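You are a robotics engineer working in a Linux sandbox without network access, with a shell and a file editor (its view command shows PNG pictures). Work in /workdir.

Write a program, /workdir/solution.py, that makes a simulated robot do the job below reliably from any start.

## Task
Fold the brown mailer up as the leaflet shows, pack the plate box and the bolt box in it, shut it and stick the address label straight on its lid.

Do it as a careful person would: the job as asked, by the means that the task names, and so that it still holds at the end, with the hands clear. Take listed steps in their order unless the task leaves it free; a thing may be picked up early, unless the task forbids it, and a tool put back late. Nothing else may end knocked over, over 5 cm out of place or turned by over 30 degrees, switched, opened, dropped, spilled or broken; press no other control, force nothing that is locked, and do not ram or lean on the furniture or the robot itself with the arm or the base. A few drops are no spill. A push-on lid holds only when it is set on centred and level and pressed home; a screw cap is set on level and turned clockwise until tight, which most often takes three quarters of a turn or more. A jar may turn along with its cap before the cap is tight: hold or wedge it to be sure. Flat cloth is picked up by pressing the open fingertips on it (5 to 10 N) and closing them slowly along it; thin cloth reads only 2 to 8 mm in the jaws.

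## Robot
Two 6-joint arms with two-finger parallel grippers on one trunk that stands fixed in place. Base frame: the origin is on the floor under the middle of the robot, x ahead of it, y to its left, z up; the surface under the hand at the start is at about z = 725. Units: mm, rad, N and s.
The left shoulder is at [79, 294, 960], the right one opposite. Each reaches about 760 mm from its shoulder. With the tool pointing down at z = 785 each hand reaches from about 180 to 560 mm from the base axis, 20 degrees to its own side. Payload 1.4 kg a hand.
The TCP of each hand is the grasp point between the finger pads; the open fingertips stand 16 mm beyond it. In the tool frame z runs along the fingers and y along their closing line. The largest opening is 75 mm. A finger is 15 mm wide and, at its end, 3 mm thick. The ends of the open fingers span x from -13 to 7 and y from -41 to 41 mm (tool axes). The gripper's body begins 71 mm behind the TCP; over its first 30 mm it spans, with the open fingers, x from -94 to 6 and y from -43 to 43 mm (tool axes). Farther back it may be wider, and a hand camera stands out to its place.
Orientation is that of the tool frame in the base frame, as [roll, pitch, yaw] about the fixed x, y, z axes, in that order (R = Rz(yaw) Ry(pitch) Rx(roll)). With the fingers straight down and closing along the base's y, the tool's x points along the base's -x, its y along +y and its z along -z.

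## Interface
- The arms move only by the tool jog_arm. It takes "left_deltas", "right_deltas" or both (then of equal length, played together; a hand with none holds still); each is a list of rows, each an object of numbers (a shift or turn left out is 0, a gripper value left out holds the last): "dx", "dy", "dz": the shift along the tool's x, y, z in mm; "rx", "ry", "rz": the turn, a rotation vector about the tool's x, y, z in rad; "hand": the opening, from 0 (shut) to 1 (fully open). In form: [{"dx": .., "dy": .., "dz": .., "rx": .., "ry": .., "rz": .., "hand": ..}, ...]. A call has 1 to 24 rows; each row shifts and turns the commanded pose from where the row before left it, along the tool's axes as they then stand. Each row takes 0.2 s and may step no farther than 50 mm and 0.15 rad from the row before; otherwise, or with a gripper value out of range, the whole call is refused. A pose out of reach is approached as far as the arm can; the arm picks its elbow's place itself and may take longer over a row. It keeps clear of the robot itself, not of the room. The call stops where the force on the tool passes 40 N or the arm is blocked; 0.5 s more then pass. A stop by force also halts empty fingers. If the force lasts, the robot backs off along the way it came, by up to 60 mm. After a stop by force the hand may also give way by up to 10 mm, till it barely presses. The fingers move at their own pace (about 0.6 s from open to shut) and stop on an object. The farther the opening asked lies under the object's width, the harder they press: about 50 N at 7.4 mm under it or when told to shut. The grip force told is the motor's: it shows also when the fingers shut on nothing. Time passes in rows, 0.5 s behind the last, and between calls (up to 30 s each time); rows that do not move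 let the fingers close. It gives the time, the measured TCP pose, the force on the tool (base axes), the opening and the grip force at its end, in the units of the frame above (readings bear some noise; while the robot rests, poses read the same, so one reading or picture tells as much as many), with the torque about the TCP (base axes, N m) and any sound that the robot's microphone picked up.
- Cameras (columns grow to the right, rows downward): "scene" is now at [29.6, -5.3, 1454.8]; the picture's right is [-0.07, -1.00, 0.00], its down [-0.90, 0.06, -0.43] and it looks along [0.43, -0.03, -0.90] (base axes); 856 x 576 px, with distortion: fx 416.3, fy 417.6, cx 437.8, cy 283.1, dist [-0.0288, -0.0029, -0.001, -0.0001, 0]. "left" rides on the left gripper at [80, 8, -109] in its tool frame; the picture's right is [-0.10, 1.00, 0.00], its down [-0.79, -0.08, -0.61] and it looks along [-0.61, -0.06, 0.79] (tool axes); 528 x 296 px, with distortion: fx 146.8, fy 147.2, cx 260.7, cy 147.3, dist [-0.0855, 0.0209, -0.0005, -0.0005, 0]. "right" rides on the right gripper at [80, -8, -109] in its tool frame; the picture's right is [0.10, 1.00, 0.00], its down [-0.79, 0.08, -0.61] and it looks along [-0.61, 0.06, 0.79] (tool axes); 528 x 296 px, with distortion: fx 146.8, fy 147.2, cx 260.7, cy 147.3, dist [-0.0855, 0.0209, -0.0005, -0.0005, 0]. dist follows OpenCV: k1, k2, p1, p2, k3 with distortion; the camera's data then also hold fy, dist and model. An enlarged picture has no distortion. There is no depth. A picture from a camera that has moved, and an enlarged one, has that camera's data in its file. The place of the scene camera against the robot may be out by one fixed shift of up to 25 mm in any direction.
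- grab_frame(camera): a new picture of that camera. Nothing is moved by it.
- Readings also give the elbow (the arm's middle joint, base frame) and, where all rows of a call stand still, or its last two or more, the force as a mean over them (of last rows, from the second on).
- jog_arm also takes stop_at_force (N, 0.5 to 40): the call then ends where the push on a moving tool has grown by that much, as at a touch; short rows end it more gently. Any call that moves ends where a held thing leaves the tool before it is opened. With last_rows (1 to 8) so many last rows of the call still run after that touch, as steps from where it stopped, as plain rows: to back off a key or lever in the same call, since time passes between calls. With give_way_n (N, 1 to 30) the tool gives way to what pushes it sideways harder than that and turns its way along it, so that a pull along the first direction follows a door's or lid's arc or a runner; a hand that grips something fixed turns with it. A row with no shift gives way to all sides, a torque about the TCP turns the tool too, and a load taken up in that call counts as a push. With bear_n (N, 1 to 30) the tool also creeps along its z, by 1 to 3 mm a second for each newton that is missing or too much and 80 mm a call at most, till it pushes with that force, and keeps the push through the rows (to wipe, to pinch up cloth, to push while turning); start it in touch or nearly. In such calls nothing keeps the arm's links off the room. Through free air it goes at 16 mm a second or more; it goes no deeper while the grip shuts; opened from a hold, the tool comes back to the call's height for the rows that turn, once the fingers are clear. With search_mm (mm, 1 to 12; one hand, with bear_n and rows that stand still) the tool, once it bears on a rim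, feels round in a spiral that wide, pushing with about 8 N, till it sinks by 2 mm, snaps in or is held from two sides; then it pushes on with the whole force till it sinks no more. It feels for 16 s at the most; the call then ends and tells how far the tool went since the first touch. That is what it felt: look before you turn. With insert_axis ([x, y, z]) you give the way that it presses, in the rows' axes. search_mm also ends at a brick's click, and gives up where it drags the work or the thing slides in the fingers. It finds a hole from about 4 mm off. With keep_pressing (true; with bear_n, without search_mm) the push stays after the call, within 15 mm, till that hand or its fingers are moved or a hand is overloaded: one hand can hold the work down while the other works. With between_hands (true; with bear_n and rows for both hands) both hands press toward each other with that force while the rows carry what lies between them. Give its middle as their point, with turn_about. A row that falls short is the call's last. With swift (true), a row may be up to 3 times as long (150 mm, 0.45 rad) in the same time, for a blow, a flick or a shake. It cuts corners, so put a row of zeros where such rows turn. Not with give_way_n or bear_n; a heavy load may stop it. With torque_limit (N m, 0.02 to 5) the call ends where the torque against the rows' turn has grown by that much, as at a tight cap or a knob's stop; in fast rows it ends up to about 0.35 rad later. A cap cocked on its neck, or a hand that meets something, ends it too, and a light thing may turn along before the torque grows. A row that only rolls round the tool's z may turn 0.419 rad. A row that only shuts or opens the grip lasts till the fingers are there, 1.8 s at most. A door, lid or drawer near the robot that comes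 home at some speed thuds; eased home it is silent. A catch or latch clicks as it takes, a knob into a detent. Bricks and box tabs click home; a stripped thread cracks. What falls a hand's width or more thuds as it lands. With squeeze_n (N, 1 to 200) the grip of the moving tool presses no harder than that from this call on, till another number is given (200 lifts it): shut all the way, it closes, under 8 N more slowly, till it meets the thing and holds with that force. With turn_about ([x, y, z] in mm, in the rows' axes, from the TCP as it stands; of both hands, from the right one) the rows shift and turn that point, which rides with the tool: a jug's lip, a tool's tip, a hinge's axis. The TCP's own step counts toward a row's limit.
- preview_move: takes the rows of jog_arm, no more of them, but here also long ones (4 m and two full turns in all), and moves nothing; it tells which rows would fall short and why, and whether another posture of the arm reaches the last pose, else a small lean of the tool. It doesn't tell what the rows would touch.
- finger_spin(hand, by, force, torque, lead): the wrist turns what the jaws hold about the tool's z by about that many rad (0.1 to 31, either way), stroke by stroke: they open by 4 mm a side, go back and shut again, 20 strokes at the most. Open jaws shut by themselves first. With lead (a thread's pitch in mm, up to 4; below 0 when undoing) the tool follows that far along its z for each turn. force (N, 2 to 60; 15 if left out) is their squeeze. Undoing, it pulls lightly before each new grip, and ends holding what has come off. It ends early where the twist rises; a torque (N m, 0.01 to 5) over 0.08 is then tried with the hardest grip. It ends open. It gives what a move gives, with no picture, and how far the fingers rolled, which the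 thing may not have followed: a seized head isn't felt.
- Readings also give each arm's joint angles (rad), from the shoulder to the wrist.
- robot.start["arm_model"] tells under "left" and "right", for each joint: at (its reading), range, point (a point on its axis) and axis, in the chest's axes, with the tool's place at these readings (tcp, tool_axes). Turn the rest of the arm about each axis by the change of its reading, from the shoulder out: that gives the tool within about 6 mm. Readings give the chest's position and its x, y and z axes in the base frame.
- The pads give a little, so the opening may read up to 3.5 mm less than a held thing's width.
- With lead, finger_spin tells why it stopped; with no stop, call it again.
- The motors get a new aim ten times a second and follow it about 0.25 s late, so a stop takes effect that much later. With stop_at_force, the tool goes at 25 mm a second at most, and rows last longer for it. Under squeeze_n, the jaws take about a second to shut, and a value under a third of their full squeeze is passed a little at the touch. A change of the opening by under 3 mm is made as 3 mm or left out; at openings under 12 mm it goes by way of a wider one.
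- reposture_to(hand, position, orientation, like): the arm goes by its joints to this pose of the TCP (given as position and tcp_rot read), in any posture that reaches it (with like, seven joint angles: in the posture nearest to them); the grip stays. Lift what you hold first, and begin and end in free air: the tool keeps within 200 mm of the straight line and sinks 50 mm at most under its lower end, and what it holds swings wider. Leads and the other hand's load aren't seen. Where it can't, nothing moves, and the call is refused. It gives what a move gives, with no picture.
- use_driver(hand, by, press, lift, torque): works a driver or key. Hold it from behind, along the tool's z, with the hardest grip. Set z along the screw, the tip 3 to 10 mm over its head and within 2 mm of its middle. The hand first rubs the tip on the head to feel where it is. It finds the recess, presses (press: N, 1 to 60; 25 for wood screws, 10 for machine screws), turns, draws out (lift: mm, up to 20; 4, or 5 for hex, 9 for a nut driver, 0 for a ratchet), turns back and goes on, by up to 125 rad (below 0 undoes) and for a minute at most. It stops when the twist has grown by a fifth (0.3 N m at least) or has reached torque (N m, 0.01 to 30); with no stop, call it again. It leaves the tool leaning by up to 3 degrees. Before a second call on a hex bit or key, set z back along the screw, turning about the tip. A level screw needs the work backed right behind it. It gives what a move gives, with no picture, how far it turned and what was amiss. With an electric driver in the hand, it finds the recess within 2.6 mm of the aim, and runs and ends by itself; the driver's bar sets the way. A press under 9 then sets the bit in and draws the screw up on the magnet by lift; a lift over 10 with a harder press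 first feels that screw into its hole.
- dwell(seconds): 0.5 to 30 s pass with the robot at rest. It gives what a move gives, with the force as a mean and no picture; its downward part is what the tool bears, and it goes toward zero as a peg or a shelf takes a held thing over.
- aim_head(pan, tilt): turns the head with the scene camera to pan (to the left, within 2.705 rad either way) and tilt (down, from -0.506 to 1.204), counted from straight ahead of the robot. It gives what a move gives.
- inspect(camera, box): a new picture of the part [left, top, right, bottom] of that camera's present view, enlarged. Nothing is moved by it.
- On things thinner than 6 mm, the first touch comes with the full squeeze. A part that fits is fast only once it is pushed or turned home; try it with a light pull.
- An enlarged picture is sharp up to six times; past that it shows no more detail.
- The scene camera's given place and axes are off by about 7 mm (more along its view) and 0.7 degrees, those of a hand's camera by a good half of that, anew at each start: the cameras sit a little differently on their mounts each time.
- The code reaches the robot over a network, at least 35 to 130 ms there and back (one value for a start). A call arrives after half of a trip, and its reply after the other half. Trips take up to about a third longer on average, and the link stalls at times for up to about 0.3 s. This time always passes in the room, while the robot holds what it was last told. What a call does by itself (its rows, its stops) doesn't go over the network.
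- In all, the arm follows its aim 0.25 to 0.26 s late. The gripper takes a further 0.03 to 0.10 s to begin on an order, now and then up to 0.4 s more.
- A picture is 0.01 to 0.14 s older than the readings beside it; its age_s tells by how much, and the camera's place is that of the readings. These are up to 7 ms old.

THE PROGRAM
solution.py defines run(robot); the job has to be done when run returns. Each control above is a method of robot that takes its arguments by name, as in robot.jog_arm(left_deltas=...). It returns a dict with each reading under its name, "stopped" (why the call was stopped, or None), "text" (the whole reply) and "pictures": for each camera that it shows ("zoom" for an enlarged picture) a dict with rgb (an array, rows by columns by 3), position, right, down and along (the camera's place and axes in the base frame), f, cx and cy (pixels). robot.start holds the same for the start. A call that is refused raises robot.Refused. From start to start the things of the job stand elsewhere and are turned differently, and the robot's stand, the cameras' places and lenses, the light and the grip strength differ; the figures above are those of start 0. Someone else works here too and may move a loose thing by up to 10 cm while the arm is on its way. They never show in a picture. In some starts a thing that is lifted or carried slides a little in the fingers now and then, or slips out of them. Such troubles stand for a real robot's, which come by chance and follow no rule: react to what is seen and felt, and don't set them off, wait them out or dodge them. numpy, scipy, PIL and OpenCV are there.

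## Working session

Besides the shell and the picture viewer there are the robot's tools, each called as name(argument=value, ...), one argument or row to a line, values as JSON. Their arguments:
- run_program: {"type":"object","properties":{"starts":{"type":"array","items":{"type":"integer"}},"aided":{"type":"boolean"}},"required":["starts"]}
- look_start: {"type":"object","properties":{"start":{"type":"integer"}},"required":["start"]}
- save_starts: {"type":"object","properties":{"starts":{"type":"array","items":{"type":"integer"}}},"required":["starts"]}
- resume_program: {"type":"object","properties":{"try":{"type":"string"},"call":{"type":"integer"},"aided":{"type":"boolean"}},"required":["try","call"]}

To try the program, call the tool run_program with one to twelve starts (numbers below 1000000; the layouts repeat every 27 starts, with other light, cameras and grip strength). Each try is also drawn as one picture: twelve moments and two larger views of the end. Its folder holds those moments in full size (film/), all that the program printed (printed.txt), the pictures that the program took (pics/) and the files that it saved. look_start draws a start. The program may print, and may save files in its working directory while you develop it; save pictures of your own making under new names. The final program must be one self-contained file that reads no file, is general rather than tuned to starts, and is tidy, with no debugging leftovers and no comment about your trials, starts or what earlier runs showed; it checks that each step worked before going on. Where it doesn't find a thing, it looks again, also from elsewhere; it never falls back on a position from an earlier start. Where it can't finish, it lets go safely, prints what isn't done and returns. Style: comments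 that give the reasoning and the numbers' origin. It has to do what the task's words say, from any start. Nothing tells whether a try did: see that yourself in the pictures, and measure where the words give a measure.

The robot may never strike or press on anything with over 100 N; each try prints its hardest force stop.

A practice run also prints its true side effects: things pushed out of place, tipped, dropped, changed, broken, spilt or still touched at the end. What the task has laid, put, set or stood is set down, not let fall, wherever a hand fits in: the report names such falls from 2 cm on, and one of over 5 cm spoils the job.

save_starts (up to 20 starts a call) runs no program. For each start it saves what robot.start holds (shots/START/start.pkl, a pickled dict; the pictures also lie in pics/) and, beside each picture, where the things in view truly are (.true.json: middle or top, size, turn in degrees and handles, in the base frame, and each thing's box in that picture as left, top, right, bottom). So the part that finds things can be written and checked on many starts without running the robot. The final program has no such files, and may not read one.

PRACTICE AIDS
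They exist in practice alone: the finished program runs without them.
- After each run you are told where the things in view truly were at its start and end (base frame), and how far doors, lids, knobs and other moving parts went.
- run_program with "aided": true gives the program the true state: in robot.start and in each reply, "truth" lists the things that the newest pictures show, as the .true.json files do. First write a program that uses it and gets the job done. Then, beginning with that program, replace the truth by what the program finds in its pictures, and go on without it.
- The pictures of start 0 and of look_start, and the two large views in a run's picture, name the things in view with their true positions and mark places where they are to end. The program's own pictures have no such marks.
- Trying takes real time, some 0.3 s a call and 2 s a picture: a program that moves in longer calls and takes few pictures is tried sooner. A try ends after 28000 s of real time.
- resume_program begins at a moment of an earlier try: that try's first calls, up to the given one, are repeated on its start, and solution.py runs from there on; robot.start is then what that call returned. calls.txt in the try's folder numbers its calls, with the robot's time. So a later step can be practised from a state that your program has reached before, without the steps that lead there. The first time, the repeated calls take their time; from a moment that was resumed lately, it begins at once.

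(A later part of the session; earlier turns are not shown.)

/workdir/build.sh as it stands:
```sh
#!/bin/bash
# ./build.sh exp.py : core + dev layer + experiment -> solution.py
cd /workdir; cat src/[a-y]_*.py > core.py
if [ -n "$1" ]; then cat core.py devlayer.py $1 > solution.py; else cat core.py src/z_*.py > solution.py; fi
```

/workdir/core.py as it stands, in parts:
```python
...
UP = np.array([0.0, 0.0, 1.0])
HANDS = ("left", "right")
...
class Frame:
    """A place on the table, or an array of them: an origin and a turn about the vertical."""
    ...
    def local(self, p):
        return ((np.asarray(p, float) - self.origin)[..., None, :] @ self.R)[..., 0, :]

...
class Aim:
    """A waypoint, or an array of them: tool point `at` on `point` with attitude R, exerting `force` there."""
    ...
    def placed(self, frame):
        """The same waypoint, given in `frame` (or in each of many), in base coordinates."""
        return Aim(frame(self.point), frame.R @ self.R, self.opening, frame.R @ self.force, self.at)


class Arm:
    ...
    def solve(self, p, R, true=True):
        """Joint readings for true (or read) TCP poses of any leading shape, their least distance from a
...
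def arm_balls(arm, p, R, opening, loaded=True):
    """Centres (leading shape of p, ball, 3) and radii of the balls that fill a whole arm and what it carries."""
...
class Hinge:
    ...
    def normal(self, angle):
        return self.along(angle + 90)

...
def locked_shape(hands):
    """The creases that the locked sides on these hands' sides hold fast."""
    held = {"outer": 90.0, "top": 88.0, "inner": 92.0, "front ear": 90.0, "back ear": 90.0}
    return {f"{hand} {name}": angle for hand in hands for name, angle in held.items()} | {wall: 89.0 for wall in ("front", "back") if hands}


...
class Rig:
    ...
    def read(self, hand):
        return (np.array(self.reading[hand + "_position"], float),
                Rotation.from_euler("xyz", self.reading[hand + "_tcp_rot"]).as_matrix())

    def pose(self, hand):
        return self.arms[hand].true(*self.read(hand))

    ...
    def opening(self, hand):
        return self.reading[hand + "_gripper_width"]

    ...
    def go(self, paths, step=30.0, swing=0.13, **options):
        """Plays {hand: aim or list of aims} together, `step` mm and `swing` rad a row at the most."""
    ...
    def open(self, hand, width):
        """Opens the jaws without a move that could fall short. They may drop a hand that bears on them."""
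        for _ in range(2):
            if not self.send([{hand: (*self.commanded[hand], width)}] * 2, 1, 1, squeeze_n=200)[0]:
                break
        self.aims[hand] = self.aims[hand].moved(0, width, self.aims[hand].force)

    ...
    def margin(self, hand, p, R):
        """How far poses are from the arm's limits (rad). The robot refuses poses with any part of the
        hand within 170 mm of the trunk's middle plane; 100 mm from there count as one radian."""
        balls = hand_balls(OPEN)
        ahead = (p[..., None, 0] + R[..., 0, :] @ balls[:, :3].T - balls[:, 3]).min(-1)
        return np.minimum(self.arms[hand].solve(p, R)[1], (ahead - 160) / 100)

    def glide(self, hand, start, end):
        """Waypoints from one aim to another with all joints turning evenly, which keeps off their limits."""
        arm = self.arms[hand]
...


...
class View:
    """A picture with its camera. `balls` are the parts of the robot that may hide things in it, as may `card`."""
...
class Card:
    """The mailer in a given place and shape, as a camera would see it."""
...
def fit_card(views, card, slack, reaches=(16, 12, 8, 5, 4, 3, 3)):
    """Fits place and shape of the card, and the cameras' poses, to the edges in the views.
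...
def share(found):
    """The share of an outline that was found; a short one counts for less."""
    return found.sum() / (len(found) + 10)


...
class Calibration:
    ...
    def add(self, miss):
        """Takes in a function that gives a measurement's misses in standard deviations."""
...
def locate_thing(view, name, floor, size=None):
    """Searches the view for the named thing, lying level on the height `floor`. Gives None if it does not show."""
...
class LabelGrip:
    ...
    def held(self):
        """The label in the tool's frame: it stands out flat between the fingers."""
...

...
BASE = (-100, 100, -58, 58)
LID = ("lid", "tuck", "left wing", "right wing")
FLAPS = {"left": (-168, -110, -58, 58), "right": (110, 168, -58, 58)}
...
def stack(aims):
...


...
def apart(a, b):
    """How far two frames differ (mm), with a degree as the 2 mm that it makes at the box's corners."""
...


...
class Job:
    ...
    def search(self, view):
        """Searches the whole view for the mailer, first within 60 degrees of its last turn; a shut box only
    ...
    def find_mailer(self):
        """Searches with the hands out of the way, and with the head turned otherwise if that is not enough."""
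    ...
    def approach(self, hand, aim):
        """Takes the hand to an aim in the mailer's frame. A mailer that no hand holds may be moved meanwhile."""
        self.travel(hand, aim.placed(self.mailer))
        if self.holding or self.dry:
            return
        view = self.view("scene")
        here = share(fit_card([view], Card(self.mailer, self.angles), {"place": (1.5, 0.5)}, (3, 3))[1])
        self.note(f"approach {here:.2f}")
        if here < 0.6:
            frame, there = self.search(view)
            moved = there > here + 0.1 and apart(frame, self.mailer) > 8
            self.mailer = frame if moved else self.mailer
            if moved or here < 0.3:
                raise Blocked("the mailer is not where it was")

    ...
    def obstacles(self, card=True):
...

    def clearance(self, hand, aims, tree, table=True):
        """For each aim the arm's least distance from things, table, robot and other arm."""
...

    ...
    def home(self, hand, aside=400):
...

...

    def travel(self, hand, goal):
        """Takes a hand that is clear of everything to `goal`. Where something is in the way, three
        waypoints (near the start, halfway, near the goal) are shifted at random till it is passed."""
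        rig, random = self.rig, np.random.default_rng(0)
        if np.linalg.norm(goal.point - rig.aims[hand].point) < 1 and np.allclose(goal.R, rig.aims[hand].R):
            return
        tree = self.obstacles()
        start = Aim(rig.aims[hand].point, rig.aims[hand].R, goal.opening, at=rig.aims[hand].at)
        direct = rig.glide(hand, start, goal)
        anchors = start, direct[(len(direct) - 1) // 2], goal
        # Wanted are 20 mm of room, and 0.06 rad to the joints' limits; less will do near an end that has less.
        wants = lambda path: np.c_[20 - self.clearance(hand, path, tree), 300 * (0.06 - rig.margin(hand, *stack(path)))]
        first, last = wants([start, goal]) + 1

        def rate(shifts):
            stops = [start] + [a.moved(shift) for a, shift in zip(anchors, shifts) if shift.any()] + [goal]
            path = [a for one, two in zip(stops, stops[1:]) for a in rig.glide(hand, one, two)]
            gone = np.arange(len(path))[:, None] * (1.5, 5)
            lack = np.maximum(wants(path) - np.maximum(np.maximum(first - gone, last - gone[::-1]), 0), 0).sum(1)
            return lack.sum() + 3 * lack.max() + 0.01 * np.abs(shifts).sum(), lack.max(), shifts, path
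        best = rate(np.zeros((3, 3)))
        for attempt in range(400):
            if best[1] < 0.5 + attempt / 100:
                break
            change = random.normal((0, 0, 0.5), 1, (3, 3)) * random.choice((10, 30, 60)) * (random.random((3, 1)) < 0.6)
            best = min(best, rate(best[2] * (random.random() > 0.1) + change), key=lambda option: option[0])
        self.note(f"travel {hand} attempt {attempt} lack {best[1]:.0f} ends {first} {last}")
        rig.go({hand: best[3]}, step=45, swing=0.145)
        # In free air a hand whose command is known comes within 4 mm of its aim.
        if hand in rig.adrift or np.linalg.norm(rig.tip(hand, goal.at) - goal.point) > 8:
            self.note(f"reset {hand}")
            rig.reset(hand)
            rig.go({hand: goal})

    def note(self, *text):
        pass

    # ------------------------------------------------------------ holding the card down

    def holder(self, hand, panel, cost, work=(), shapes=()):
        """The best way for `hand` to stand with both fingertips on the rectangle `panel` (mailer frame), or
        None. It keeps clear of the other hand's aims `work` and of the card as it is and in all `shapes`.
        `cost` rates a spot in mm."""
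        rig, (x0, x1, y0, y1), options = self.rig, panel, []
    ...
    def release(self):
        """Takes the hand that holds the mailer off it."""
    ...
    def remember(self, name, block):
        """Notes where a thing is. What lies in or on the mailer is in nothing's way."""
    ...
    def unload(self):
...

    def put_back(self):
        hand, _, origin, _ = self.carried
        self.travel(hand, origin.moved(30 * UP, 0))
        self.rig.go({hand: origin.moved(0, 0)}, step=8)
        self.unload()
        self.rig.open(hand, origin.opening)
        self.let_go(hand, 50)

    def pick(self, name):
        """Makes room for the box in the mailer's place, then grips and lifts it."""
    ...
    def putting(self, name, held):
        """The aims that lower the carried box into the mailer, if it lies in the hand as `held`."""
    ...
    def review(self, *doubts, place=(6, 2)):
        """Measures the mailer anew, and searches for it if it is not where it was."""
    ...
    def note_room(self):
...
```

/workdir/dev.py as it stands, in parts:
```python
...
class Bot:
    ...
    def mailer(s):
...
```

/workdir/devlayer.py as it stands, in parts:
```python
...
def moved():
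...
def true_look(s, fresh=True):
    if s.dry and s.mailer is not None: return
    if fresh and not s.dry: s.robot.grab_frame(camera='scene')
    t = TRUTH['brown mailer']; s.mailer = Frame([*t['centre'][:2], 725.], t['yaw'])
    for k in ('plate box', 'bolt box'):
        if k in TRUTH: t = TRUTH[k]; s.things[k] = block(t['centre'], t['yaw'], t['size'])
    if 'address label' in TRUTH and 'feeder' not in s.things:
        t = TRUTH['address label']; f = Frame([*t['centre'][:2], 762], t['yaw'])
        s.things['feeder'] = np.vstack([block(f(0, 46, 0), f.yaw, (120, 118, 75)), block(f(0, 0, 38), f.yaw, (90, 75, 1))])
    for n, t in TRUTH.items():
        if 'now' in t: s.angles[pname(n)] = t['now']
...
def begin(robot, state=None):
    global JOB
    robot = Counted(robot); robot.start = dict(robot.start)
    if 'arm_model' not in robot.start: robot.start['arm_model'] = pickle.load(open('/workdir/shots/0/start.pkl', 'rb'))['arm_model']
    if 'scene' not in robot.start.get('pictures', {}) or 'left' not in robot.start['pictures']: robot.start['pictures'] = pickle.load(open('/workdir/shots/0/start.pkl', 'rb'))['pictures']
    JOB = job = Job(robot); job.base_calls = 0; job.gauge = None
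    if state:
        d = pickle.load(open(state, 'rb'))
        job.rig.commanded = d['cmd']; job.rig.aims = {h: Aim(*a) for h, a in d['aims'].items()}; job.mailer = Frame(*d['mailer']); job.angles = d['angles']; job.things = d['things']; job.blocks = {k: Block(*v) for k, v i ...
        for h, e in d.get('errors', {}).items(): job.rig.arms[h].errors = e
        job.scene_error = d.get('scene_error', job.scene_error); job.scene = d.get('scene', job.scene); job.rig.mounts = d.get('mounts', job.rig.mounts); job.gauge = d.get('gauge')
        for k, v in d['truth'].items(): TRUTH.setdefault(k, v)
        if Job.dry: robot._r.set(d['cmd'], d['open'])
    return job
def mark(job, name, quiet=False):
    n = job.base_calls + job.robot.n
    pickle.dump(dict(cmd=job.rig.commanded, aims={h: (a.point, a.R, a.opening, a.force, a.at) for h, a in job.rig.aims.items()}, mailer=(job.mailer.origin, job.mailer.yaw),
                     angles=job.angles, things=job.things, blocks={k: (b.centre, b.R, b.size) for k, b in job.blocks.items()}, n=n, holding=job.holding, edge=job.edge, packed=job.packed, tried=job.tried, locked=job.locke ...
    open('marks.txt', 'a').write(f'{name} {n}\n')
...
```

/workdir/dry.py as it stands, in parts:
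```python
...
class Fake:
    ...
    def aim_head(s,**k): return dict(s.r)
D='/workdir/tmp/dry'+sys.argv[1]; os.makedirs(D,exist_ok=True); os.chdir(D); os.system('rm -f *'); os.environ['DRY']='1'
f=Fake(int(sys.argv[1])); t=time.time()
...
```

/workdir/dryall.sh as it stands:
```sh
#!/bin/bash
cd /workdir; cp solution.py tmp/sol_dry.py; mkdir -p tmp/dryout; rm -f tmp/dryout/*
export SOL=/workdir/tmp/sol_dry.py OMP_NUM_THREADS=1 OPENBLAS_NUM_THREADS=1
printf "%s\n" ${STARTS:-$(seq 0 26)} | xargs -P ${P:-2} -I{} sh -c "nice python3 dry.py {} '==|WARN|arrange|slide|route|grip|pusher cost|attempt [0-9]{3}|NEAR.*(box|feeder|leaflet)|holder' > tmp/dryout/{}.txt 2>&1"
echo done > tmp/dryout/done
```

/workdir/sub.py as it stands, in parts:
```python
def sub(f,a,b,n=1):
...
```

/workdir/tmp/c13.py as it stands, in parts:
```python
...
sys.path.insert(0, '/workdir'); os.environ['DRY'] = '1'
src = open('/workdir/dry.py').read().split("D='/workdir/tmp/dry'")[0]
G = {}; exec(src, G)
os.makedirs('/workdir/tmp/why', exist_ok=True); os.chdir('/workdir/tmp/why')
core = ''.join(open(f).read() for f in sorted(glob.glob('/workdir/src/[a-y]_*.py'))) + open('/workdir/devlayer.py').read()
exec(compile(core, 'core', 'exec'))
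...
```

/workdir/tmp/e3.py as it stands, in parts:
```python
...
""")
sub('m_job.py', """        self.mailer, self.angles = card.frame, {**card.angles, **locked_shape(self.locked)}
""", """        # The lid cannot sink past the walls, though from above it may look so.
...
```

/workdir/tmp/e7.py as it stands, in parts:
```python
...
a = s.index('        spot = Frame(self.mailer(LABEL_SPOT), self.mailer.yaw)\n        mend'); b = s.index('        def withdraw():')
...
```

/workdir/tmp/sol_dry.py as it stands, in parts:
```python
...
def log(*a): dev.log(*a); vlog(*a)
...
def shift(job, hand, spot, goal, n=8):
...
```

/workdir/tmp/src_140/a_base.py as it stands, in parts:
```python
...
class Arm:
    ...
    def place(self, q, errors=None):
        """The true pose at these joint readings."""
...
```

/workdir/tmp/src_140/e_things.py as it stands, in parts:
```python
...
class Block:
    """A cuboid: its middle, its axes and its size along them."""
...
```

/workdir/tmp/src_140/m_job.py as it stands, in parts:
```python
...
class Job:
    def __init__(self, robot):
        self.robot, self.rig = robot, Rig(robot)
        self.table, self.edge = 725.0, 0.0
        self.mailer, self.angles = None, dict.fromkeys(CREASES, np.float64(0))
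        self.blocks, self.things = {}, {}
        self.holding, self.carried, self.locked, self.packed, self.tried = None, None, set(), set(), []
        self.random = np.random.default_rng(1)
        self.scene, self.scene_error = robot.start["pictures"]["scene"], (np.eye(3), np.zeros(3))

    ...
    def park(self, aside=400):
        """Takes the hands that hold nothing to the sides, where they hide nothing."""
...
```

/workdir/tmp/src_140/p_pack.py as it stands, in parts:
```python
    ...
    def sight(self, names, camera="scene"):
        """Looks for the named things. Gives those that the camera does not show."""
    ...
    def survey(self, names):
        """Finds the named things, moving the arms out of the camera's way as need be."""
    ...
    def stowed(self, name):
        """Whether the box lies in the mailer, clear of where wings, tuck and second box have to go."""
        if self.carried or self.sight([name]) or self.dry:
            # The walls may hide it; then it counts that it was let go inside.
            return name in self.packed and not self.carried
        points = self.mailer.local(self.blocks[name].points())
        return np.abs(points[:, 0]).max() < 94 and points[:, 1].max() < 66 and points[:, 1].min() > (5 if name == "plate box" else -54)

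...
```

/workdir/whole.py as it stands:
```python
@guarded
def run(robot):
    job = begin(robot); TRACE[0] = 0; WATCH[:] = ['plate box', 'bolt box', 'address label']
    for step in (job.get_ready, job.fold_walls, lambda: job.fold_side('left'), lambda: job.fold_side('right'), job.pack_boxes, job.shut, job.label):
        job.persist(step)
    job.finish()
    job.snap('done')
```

```bash
cd /workdir; cat > t25.py <<'E'
"""Replays the bolt box's carry of 141_start188 without the robot."""
import sys,os,json,pickle,glob,re,time
os.environ['DRY']='1'; os.makedirs('/workdir/tmp/t25',exist_ok=True); os.chdir('/workdir/tmp/t25'); os.system('rm -f *')
src=open('/workdir/dry.py').read().split("D='/workdir")[0]; exec(src)
G={}; exec(''.join(open(f).read() for f in sorted(glob.glob('/workdir/src/[a-y]_*.py')))+open('/workdir/devlayer.py').read(),G); globals().update(G)
def pic(n,kind='scene'):
    d=json.load(open(f'/workdir/runs/141_start188/pics/{n}_{kind}.json')); d['rgb']=cv2.imread(f'/workdir/runs/141_start188/pics/{n}_{kind}.png')[:,:,::-1]; return d
job=begin(Fake(188)); job.find_mailer(); job.note_room(); job.note=lambda *a:print('  ',*a)
job.locked={'left','right'}; job.angles.update(locked_shape(job.locked)); job.mailer=Frame((420,100,725),-55)
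nob=(np.array([[0,0,-999.]]),np.array([1.]))
v=View(pic(830),nob); job.mailer=job.search(v)[0]
c,found,_=fit_card([View(pic(829,'zoom'),nob)],Card(job.mailer,job.angles),{'place':(6,2),'lid':10,'tuck':10,'left wing':10,'right wing':10},(40,30,20,12,8,5,4,4))
job.mailer=c.frame; job.angles.update({k:c.angles[k] for k in LID}); print(job.mailer.origin,job.mailer.yaw,{k:round(job.angles[k]) for k in LID},share(found))
job.things.pop('plate box'); b=locate_thing(v,'bolt box',725); job.remember('bolt box',b); print(b.centre,b.yaw)
job.dry=True
job.arrange=lambda *a:0
job.pick('bolt box')
goal=job.putting('bolt box',job.carried.held)[0].moved(15*UP).placed(job.mailer)
print('from',job.mailer.local(job.rig.aims['left'].point),'to',job.mailer.local(goal.point), job.rig.arms['left'].solve(job.rig.aims['left'].tcp,job.rig.aims['left'].R)[0]*57, job.rig.arms['left'].solve(goal.tcp,goal.R)[0]*57)
t=time.time(); job.travel('left',goal); print(time.time()-t)
rig=job.rig
balls=[arm_balls(rig.arms[h],*rig.pose(h),rig.opening(h),loaded=False) for h in HANDS]; balls=np.vstack([b[0] for b in balls]),np.concatenate([b[1] for b in balls])
v=View(pic(842),balls)
c,found,_=fit_card([v],Card(job.mailer,job.angles),{"place":(1.5,0.5)},(3,3)); print('here',share(found),len(found))
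f,there=job.search(v); print(f.origin,f.yaw,there)
E
python3 t25.py
```

```text
   search 0.48 [389. 164. 725.] -52
   search 0.69 [387. 159. 725.] -52
[393. 157. 725.] -51.75307528293876 {'lid': -1, 'tuck': 0, 'left wing': 14, 'right wing': 5} 0.7072310405643739
[503. 447. 734.] -34.38034439086914
   grip bolt box score 75 room 25 [ 0.  0. -4.] [  0.   0. -10.]
   travel left attempt 0 lack 0 ends [-74. -10.] [ -14. -108.]
   hover [0. 0. 0.] 0.0 share 1.00
from [-159.  266.   35.] to [ 15. -14. 108.] [-14.  61.  57.  60.  90. -48.] [ 29.  36.  88.  55.  90. -23.]
   travel left attempt 264 lack 3 ends [  -4. -125.] [ -11. -152.]
3.9523003101348877
here 0.3455056179775281 346
   search 0.26 [299. 100. 725.] -48
   search 0.21 [326. 138. 725.] 98
[299. 100. 725.] -48.431244504138405 0.2620967741935484
```

```bash
cd /workdir; python3 - <<'E'
import glob,re,numpy as np
A=[];L=[];
for d in sorted(glob.glob('runs/13[4-9]_start*')):
    try: T=open(d+'/log.txt').read().split('\n')
    except: continue
    step=''
    seen=[]
    for i,l in enumerate(T):
        if l.startswith('=='): step=l[3:40]
        m=re.search(r'approach (\d\.\d+)',l)
        if m:
            A.append(float(m[1]))
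            if float(m[1])<0.5: print(d[5:],step,l.strip(),'|',' ; '.join(x.strip()[:50] for x in T[i+1:i+4]))
        m=re.search(r'travel (\w+) attempt (\d+) lack (\d+)',l)
        if m:
            L.append((int(m[2]),int(m[3])))
            if int(m[3])>12: print('   LACK',d[5:],step,re.sub(' +',' ',l))
        m=re.search(r'sight (\w+) box (\w+).*local \[\s*(\S+)\s+(\S+)',l)
        if m and 'packed' in step and abs(float(m[3]))<100 and abs(float(m[4]))<62: seen.append(m[1]+':'+m[2])
    if any('tuck' in l and l.startswith('==') for l in T) and len(set(seen))<2: print('UNSEEN',d,seen)
A=np.array(A);L=np.array(L)
print(len(A),np.percentile(A,[0,1,2,5,10,50]));print(len(L),(L[:,0]>100).sum(),(L[:,0]>=399).sum())
E
```

```text
   LACK 137_start78 1078s bolt box packed  travel left attempt 399 lack 24 ends [ -2. -98.] [ -7. -138.]
137_start78 1078s bolt box packed approach 0.08 | search 0.30 [292.  85. 725.] -40 ; search 0.28 [298.  88. 725.] -39 ; BLOCKED the bolt box is not packed: the mailer is 
UNSEEN runs/139_start139 ['plate:scene']
1124 [0.08 0.64 0.66 0.68 0.7  0.86]
4389 20 1
```

```bash
cd /workdir; awk '/bolt box packed/{f=1} f' runs/139_start139/log.txt | head -30 | cut -c1-200; sed -n 60,105p src/e_things.py; grep -h "attempt [0-9]\{3\}" runs/13[4-9]_start*/log.txt | sed 's/  */ /g' | head -30
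```

```text
== 1504s bolt box packed
   arranged [435. 251.] -62 worth [-77.  -3. -33.  10. -27.  16.]
   look share 0.81 moved [0. 0.] 0.0
      true/seen | err [ 7. -0.] 0.5
   travel left attempt 0 lack 0 ends [-77. -10.] [-145.  -10.]
   travel left attempt 0 lack 0 ends [-145.  -10.] [-155.  -10.]
   grip bolt box score -48 room 22 [10.  0. -4.] [ 3. -0. -9.]
   travel left attempt 0 lack 0 ends [-149.  -10.] [-16. -56.]
   hover [34. 53.  0.] -0.1 share 1.00
   travel left attempt 132 lack 2 ends [ -5. -36.] [  -8. -236.]
   approach 0.75
   held [141.   0.  67.] [169.  -0.  54.] [ 0. -1. -0.] share 0.82
   travel left attempt 9 lack 0 ends [   4. -247.] [-77. -10.]
   look share 0.82 moved [1. 2.] 0.6
      true/seen | err [ 7. -1.] 0.1
== 1556s left wing folded in
   arrange from [437. 251.] -61 worth [-279.] to [415. 207.] -63 worth 26
   route cost 8 space 60
   travel left attempt 0 lack 0 ends [-82. -10.] [  -7. -174.]
   approach 0.75
   look share 0.84 moved [-4.  6.] 2.1
      true/seen | err [ 7. -1.] 0.7
   arrange from [418. 213.] -61 worth [-28.] to [415. 207.] -63 worth 26
   route cost 4 space 60
   look share 0.84 moved [-4.  5.] 1.9
      true/seen | err [ 6. -1.] 0.6
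   arrange from [417. 212.] -61 worth [-14.] to [415. 207.] -63 worth 26
   route cost 4 space 60
   look share 0.83 moved [-4.  3.] 1.5
      true/seen | err [ 7. -2.] 0.2
    outline that was found, and the share of the whole outline that is."""
    # Blur makes a bright outline look wider; that is the seventh unknown, in pixels.
    image, prior, moved = tint(view, name), np.r_[slack, 0.7] + 1e-4, np.zeros(7)
    for reach in reaches:
        points, pixels, normals, _ = block.rim(view)
        if len(points) < 12:
            return block, 0.0, 0.0
        slope = view.gradient(points, normals)
        scale = np.linalg.norm(slope, axis=1)
        reach = int(max(reach * np.median(scale), 3))
        offset, height = peaks(-view.profiles(image, pixels, normals, reach) / 0.12, reach)
        noise = np.hypot(0.4, 0.5 * scale)
        rows = np.c_[slope @ block.R, np.radians(np.cross(points - block.centre, slope) @ block.R), 0 * scale + 1] / noise[:, None]
        errors, step = (offset - moved[6]) / noise, np.zeros(7)
        for spread in np.linspace(reach / np.median(noise) / 2, 1.5, 5):
            weight = 0.25 * (height > 1) / (1 + ((errors - rows @ step) / spread) ** 2) ** 2
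            step = np.linalg.solve((rows.T * weight) @ rows + np.diag(prior ** -2.0), (rows.T * weight) @ errors - moved / prior ** 2)
        moved += step
        block = Block(block(step[:3]), block.R @ turn(np.radians(step[3:6])), block.size)
    found = (height > 1) & (np.abs(errors) < 3)
    return block, found.mean(), found.sum() * 3 / (2 * block.size.sum())


def locate_thing(view, name, floor, size=None):
    """Searches the view for the named thing, lying level on the height `floor`. Gives None if it does not show."""
    size = vec(*(size or SIZES[name]))
    chart = Map(view, floor + size[2] * 0.6, 2.5)
    image = view.sample(tint(view, name), view.project(chart.points))
    if not chart.seen.any():
        return None
    level = np.median(image[chart.seen]) + (0.6 if name == "label" else 0.3)
    mask = cv2.morphologyEx(((image > level) & chart.seen).astype(np.uint8), cv2.MORPH_CLOSE, np.ones((3, 3)))
    best = 0.45, None
    for outline in cv2.findContours(mask, cv2.RETR_EXTERNAL, cv2.CHAIN_APPROX_NONE)[0]:
        (column, row), sides, angle = cv2.minAreaRect(outline)
        if not 0.3 < np.prod(sides) * chart.cell ** 2 / np.prod(size[:2]) < 2.5:
            continue
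        centre = vec(*(Map.LOW + chart.cell * vec(row, column)), floor + size[2] / 2)
        for spin in (0, 90, -12, 12):
            guess = Block(centre, yawed(spin - angle + 90 * (sides[0] > sides[1])), size)
            block, matched, whole = fit_block(view, name, guess, (20, 20, 0, 0, 0, 20), (20, 14, 8, 5, 3, 2, 2))
            if name == "label":
                block = upright_label(view, block)
            if block is not None and matched > 0.7 and whole > best[0]:
                best = whole, block
    return best[1]
 travel left attempt 231 lack 0 ends [ -1. -92.] [ -9. -145.]
 travel left attempt 250 lack 0 ends [ -4. -143.] [ -7. -138.]
 travel left attempt 293 lack 0 ends [ -3. -62.] [ -7. -154.]
 travel left attempt 199 lack 1 ends [ -3. -132.] [ -7. -199.]
 travel left attempt 190 lack 2 ends [ -5. -35.] [ -7. -311.]
 travel left attempt 223 lack 2 ends [ -3. -128.] [ -7. -331.]
 travel left attempt 399 lack 24 ends [ -2. -98.] [ -7. -138.]
 travel left attempt 263 lack 3 ends [-151. -10.] [ 3. -128.]
 travel left attempt 209 lack 2 ends [ 5. -128.] [-151. -10.]
 travel left attempt 206 lack 1 ends [ -3. -186.] [ -7. -129.]
 travel left attempt 169 lack 2 ends [ -4. -119.] [ -7. -175.]
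 travel left attempt 186 lack 0 ends [ -2. -56.] [ -8. -131.]
 travel left attempt 151 lack 0 ends [ -3. -110.] [ -7. -114.]
 travel left attempt 155 lack 0 ends [ -3. -160.] [ -9. -148.]
 travel left attempt 132 lack 2 ends [ -5. -36.] [ -8. -236.]
 travel left attempt 120 lack 0 ends [ -2. -186.] [ -6. -156.]
 travel left attempt 173 lack 2 ends [ -2. -160.] [ -7. -193.]
 travel left attempt 172 lack 2 ends [ -4. -84.] [ -8. -198.]
 travel left attempt 327 lack 1 ends [ -3. -115.] [ -7. -171.]
 travel left attempt 139 lack 2 ends [ 15. -12.] [-161. -10.]
```

```bash
cd /workdir; python3 - <<'E'
s=open('t25.py').read()
s=s.split("t=time.time(); job.travel")[0]+'''
hand='left'; rig=job.rig; self=job
tree=self.obstacles()
def bench(start,goal,propose,N=400,seeds=10):
    direct=rig.glide(hand,start,goal); anchors=start,direct[(len(direct)-1)//2],goal
    wants=lambda path: np.c_[20-self.clearance(hand,path,tree),300*(0.06-rig.margin(hand,*stack(path)))]
    first,last=wants([start,goal])+1
    def rate(shifts):
        stops=[start]+[a.moved(shift) for a,shift in zip(anchors,shifts) if shift.any()]+[goal]
        path=[a for one,two in zip(stops,stops[1:]) for a in rig.glide(hand,one,two)]
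        gone=np.arange(len(path))[:,None]*(1.5,5)
        lack=np.maximum(wants(path)-np.maximum(np.maximum(first-gone,last-gone[::-1]),0),0).sum(1)
        return lack.sum()+3*lack.max()+0.01*np.abs(shifts).sum(),lack.max(),shifts,path
    out=[]
    for seed in range(seeds):
        random=np.random.default_rng(seed); best=rate(np.zeros((3,3)))
        for attempt in range(N):
            if best[1]<0.5+attempt/100: break
            best=min(best,rate(propose(random,best[2],attempt)),key=lambda o:o[0])
        out.append(f'{attempt}/{best[1]:.0f}')
    print(' '.join(out),best[2].round().tolist(),flush=True)
start=Aim(rig.aims[hand].point,rig.aims[hand].R,goal.opening,at=rig.aims[hand].at)
old=lambda r,b,k: b*(r.random()>0.1)+r.normal((0,0,0.5),1,(3,3))*r.choice((10,30,60))*(r.random((3,1))<0.6)
big=lambda r,b,k: b*(r.random()>0.1)+r.normal((0,0,0.5),1,(3,3))*r.choice((10,30,60,150))*(r.random((3,1))<0.6)
def arch(r,b,k):
    if r.random()<0.25: return r.normal(0,35,(3,3))+r.uniform(0,280)*UP
    return b+r.normal((0,0,0.5),1,(3,3))*r.choice((10,30,60))*(r.random((3,1))<0.6)
for p in (old,big,arch): bench(start,goal,p)
h=job.home(hand); bench(start,h,old,seeds=3); bench(h,goal,old,seeds=3)
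'''
open('t26.py','w').write(s)
E
python3 t26.py | tail -5
```

```text
399/26 137/0 136/0 173/2 42/0 399/20 94/0 399/19 86/0 56/1 [[-126.0, 10.0, 47.0], [-143.0, 99.0, 197.0], [-97.0, 31.0, 164.0]]
249/0 234/0 399/26 399/26 154/1 399/26 198/2 168/0 121/1 137/2 [[-69.0, -130.0, 178.0], [-115.0, 78.0, 182.0], [-85.0, 109.0, 174.0]]
399/26 317/4 261/2 399/24 399/13 399/5 161/2 399/25 362/0 184/2 [[-96.0, -43.0, 208.0], [-167.0, 16.0, 207.0], [-68.0, -2.0, 132.0]]
0/0 0/0 0/0 [[0.0, 0.0, 0.0], [0.0, 0.0, 0.0], [0.0, 0.0, 0.0]]
17/0 51/0 63/1 [[66.0, 158.0, 41.0], [-34.0, -39.0, 108.0], [-37.0, -0.0, 133.0]]
```

```bash
cd /workdir; cat sub.py; cat > tmp/e1.py <<'E'
from sub import *
sub('m_job', '''    def travel(self, hand, goal):
        """Takes a hand that is clear of everything to `goal`. Where something is in the way, three
        waypoints (near the start, halfway, near the goal) are shifted at random till it is passed."""
        rig, random = self.rig, np.random.default_rng(0)
        if np.linalg.norm(goal.point - rig.aims[hand].point) < 1 and np.allclose(goal.R, rig.aims[hand].R):
            return
        tree = self.obstacles()
        start = Aim(rig.aims[hand].point, rig.aims[hand].R, goal.opening, at=rig.aims[hand].at)
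        direct = rig.glide(hand, start, goal)
''', '''    def passage(self, hand, start, goal):
        """A way between two aims, after the room (mm) that it lacks. Where something is in the way, three
        waypoints (near the start, halfway, near the goal) are shifted at random till it is passed."""
        rig, random, tree = self.rig, np.random.default_rng(0), self.obstacles()
        direct = rig.glide(hand, start, goal)
''')
sub('m_job', '''        self.note(f"travel {hand} attempt {attempt} lack {best[1]:.0f} ends {first} {last}")
        rig.go({hand: best[3]}, step=45, swing=0.145)
''', '''        self.note(f"travel {hand} attempt {attempt} lack {best[1]:.0f} ends {first} {last}")
        return best[1], best[3]

    def travel(self, hand, goal):
        """Takes a hand that is clear of everything to `goal`."""
        rig = self.rig
        if np.linalg.norm(goal.point - rig.aims[hand].point) < 1 and np.allclose(goal.R, rig.aims[hand].R):
            return
        start = Aim(rig.aims[hand].point, rig.aims[hand].R, goal.opening, at=rig.aims[hand].at)
        lack, path = self.passage(hand, start, goal)
        if lack > 5:
            # What stands tall, like the open lid, is most easily passed by way of the parking place.
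            home = self.home(hand).moved(0, goal.opening)
            lacks, (out, back) = zip(self.passage(hand, start, home), self.passage(hand, home, goal))
            path = out + back if max(lacks) < lack else path
        rig.go({hand: path}, step=45, swing=0.145)
''')
sub('m_job', '''        if here < 0.6:
            frame, there = self.search(view)
            moved = there > here + 0.1 and apart(frame, self.mailer) > 8
            self.mailer = frame if moved else self.mailer
            if moved or here < 0.3:
''', '''        # Where it has stayed, over 60 % of its outline are found.
        if here < 0.6:
            frame, there = self.search(view)
            moved = there > here + 0.1 and apart(frame, self.mailer) > 8
            self.mailer = frame if moved else self.mailer
            if moved or here < 0.5:
''')
sub('p_pack', '''        self.unload()
        self.packed.add(name)
        rig.open("left", held.size[1] + 6)
''', '''        self.unload()
        self.packed.add(name)
        self.remember(name, Block(aims[-1].point, aims[-1].R @ held.R, held.size))
        rig.open("left", held.size[1] + 6)
''')
E
grep -n "def moved" -A6 src/a_base.py; sed -n 1,48p src/e_things.py
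```

```text
def sub(f,a,b,n=1):
    f='/workdir/src/'+f if '/' not in f and not f.startswith(('dev','dry','exp')) else f
    s=open(f).read(); assert a in s,(f,a[:60]); assert n==0 or s.count(a)==1,('multi',f,a[:60]); open(f,'w').write(s.replace(a,b))
150:    def moved(self, shift, opening=None, force=None):
151-        return Aim(self.point + shift, self.R, self.opening if opening is None else opening, force, self.at)
152-
153-    def placed(self, frame):
154-        """The same waypoint, given in `frame` (or in each of many), in base coordinates."""
155-        return Aim(frame(self.point), frame.R @ self.R, self.opening, frame.R @ self.force, self.at)
156-


# ---------------------------------------------------------------- seeing the boxes and the label

# Length, width and height (mm), measured off rectified pictures.
SIZES = {"plate box": (125, 46, 20), "bolt box": (95, 50, 19), "label": (90, 75, 0)}
# The label lies on top of its feeder: the feeder's size, and how far its middle is behind the label's.
FEEDER, FEEDER_BEHIND = (120, 118, 75), 46


class Block:
    """A cuboid: its middle, its axes and its size along them."""

    def __init__(self, centre, R, size):
        self.centre, self.R, self.size = np.asarray(centre, float), R, np.asarray(size, float)

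    def __call__(self, *p):
        return self.centre + np.asarray(p[0] if len(p) == 1 else p, float) @ self.R.T

    @property
    def yaw(self):
        return np.degrees(np.arctan2(self.R[1, 0], self.R[0, 0]))

    def points(self, pitch=10):
        grid = np.meshgrid(*[np.linspace(-a / 2, a / 2, int(a / pitch) + 2) for a in self.size])
        return self(np.stack(grid, -1).reshape(-1, 3))

    def rim(self, view):
        """Points on the outline as the view shows it: places, pixels, outward normals, the edges' numbers."""
        eye, rows = (view.eye - self.centre) @ self.R, []
        for number, (a, signs) in enumerate(itertools.product(range(3), itertools.product((-1, 1), repeat=2))):
            middle = np.insert(signs, a, 0) * self.size / 2
            facing = np.delete(np.insert(signs, a, 0) * (eye - middle) > 0, a)
            if facing[0] != facing[1]:
                way = np.eye(3)[a]
                rows += [(*(middle + t * way), *way, number) for t in np.arange(3 - self.size[a] / 2, self.size[a] / 2 - 2, 3)]
        rows = np.array(rows)
        rows = rows[view.shows(self(rows[:, :3]))]
        points = self(rows[:, :3])
        pixels = view.project(points)
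        normals = unit(view.project(points + rows[:, 3:6] @ self.R.T) - pixels + 1e-9)[:, ::-1] * (1, -1)
        normals *= np.sign(((pixels - view.project(self.centre)) * normals).sum(1, keepdims=True))
        return points, pixels, normals, rows[:, 6].astype(int)


def tint(view, name):
    """A picture in which the named thing is about 1 higher than table and card."""
    r, g, b = np.moveaxis(view.rgb, -1, 0)
```

```bash
cd /workdir; cat > tmp/packed.py <<'E'
"""packed.py BATCH starts... : for each try the film moment, among those with the lid open, that shows most blue and yellow inside."""
import glob,sys,numpy as np,cv2
from PIL import Image, ImageDraw
b=sys.argv[1]; ims=[]
for s in sys.argv[2:]:
    fs=sorted(glob.glob(f'runs/{b}_start{s}/pics/*_zoom.png'),key=lambda f:int(f.split('/')[-1].split('_')[0]))
    pick=None
    for f in fs[len(fs)//2:]:
        im=cv2.imread(f); h=cv2.cvtColor(im,cv2.COLOR_BGR2HSV)
        blue=((h[...,0]>95)&(h[...,0]<115)&(h[...,1]>110)&(h[...,2]>40)); yel=((h[...,0]>19)&(h[...,0]<30)&(h[...,1]>190)&(h[...,2]>70))
        if blue.mean()>4e-4 and yel.mean()>4e-4: pick=f
    im=Image.open(pick or fs[-1]).convert('RGB'); im.thumbnail((390,280)); ImageDraw.Draw(im).text((4,4),f'{s} {(pick or "NONE").split("/")[-1]}',fill=(255,0,0)); ims.append(im)
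M=Image.new('RGB',(1560,280*((len(ims)+3)//4)))
for i,im in enumerate(ims): M.paste(im,((i%4)*390,(i//4)*280))
M.save('tmp/packed.png')
E
python3 tmp/packed.py 141 $(seq 177 185) 187
```

```text
(no output)
```

View /workdir/tmp/packed.png

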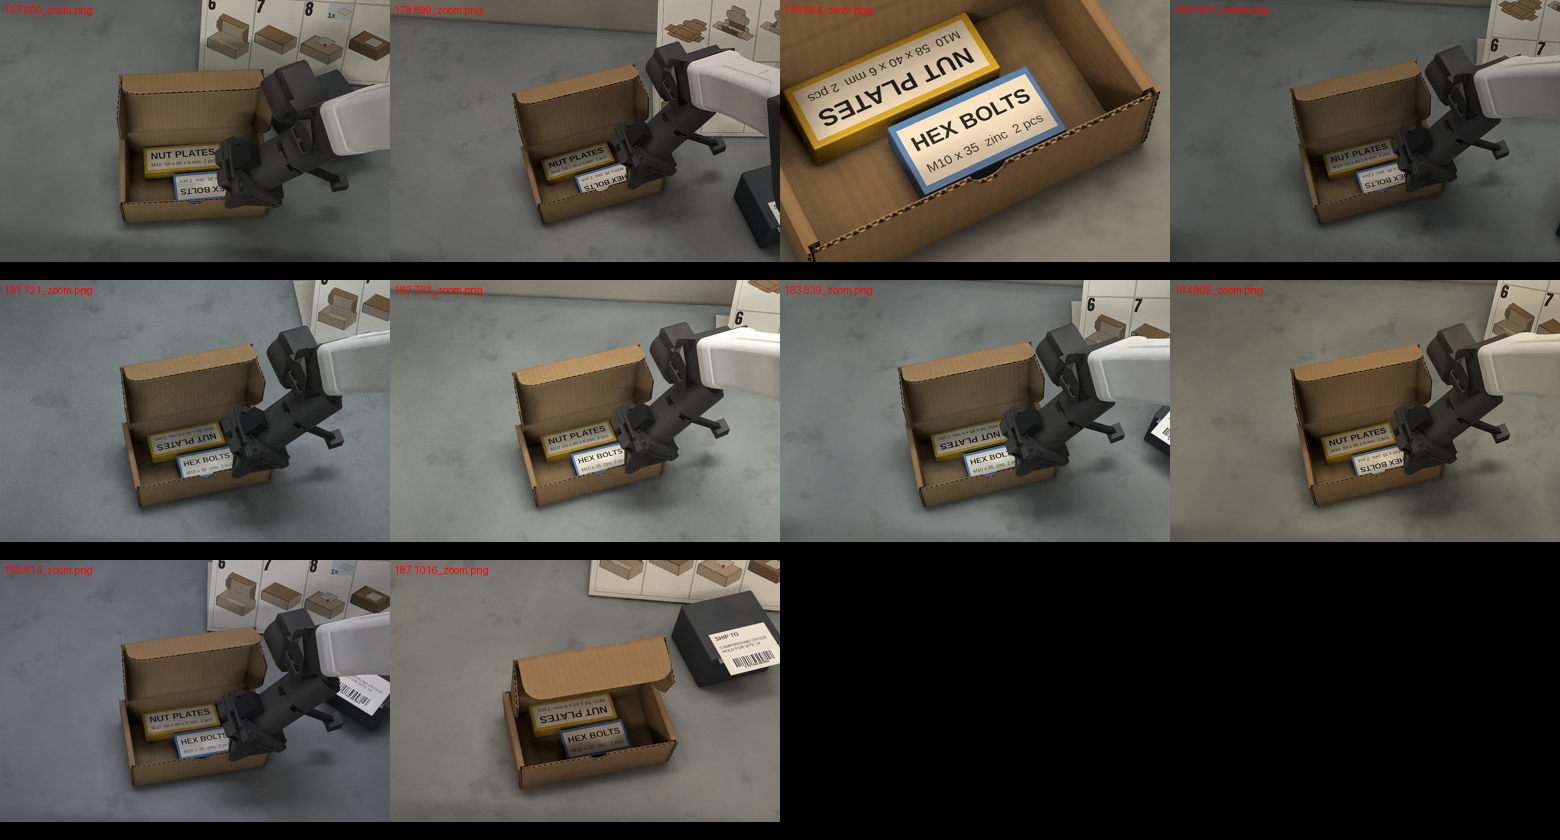

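```bash
cd /workdir; sed -i "s/sub('m_job'/sub('m_job.py'/; s/sub('p_pack'/sub('p_pack.py'/" tmp/e1.py; sed -i 's/^        self.packed.add(name)\n        self.remember//' tmp/e1.py; PYTHONPATH=. python3 tmp/e1.py; cat > tmp/e2.py <<'E'
from sub import *
sub('p_pack.py','''        self.packed.add(name)
        self.remember(name, Block(aims''','''        self.remember(name, Block(aims''')
sub('p_pack.py','''            self.packed.add(name)
            return
''','''            return
''')
sub('p_pack.py','''        """Whether the box lies in the mailer, clear of where wings, tuck and second box have to go."""
        if self.carried or self.sight([name]) or self.dry:
            # The walls may hide it; then it counts that it was let go inside.
            return name in self.packed and not self.carried
''','''        """Whether the box is seen to lie in the mailer, clear of where wings, tuck and second box have to go."""
        if self.carried:
            return False
        if self.sight([name]) and name not in self.things:
            # It was let go inside, where a hand or the front wall may hide it. But it may have missed the mailer.
            self.release()
            self.survey([name])
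            self.park()
            self.review()
''')
sub('m_job.py','self.holding, self.carried, self.locked, self.packed, self.tried = None, None, set(), set(), []','self.holding, self.carried, self.locked, self.tried = None, None, set(), []')
sub('m_job.py','"""A way between two aims, after the room (mm) that it lacks. Where something is in the way, three\n        waypoints (near the start, halfway, near the goal) are shifted at random till it is passed."""','"""How much room (mm) the best way between two aims lacks, and that way. Where something stands in it,\n        three waypoints (near the start, halfway, near the goal) are shifted at random till it is passed."""')
sub('devlayer.py'," job.packed = d.get('packed', set());","")
sub('devlayer.py'," packed=job.packed,","")
E
PYTHONPATH=. python3 tmp/e2.py; grep -n "packed" src/*.py final_subs.py | cut -c1-160; cat final_subs.py | head -40
python3 - <<'E'
import glob,re
for d in sorted(glob.glob('runs/13[0-9]_start*')):
    try: T=open(d+'/log.txt').read().split('\n')
    except: continue
    out=[]
    for l in T:
        if l.startswith('==') and 'side wall locked' in l: out.append(l.split()[2][0].upper())
        elif 'BLOCKED the' in l and 'side wall' in l: out.append('('+l.split('locked: ')[-1][:32]+')')
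    if any(len(o)>1 for o in out): print(d[5:],' '.join(out))
print(len(glob.glob('runs/13[0-9]_start*')))
E
```

```text
src/n_place.py:74:        # To brush a box that is yet to be packed does no harm, so the boxes count as 6 mm lower.
src/s_steps.py:159:            self.ensure(f"the {name} is not packed", lambda: self.stowed(name), lambda: self.pack(name), tries=5)

137_start64 L R (stopped in row 4 (left hand): th) R
137_start65 L R (the finger is held back) R (the finger is held back) R (the finger is held back) R (the finger is held back) R (the finger is held back)
39
```

```bash
cd /workdir; cat > wholep.py <<'E'
_sight = Job.sight
def blind(job, names, camera='scene'):
    """Test of the hand camera's look into the mailer: the scene camera is told to miss what lies inside."""
    inside = [n for n in names if camera == 'scene' and 'box' in n and n in job.blocks and n not in job.things and not job.dry]
    missing = _sight(job, [n for n in names if n not in inside], camera) + inside
    if camera != 'scene': log('   PEEP', names, 'missing' if missing else 'seen')
    return missing
Job.sight = blind
E
cat whole.py >> wholep.py; ./build.sh wholep.py; STARTS="188 3" ./dryall.sh; python3 drysum.py 188 3 | cut -c1-300; tail -3 tmp/dryout/188.txt; grep -c . tmp/dry188/log.txt; grep "attempt [0-9][0-9]" tmp/dry188/log.txt
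```

```text
188 sl7 bws:worth10 pbp:grip0,0,-10 bbp:grip0,0,-10
3 sl7 lsc:route-49 bws:route7 bws:worth12 pbp:grip0,0,-10 bbp:grip2,-0,-10
NEAR fold_back right leaflet 9 1994
NEAR pick left plate box -4 2351
NEAR pick left bolt box -1 2351
714
   travel right attempt 24 lack 0 ends [-209.  -10.] [  11. -269.]
   travel right attempt 28 lack 0 ends [-207.  -10.] [   5. -118.]
   travel right attempt 28 lack 0 ends [-207.  -10.] [   5. -180.]
   travel left attempt 28 lack 0 ends [   6. -112.] [-72. -10.]
   travel left attempt 12 lack 0 ends [  -4. -141.] [ -10. -202.]
   travel left attempt 387 lack 3 ends [  -4. -117.] [ -10. -191.]
   travel left attempt 46 lack 0 ends [  -3. -208.] [-21. -10.]
   travel right attempt 12 lack 0 ends [-209.  -10.] [  -5. -229.]
   travel left attempt 15 lack 0 ends [  -6. -136.] [-176.  -10.]
```

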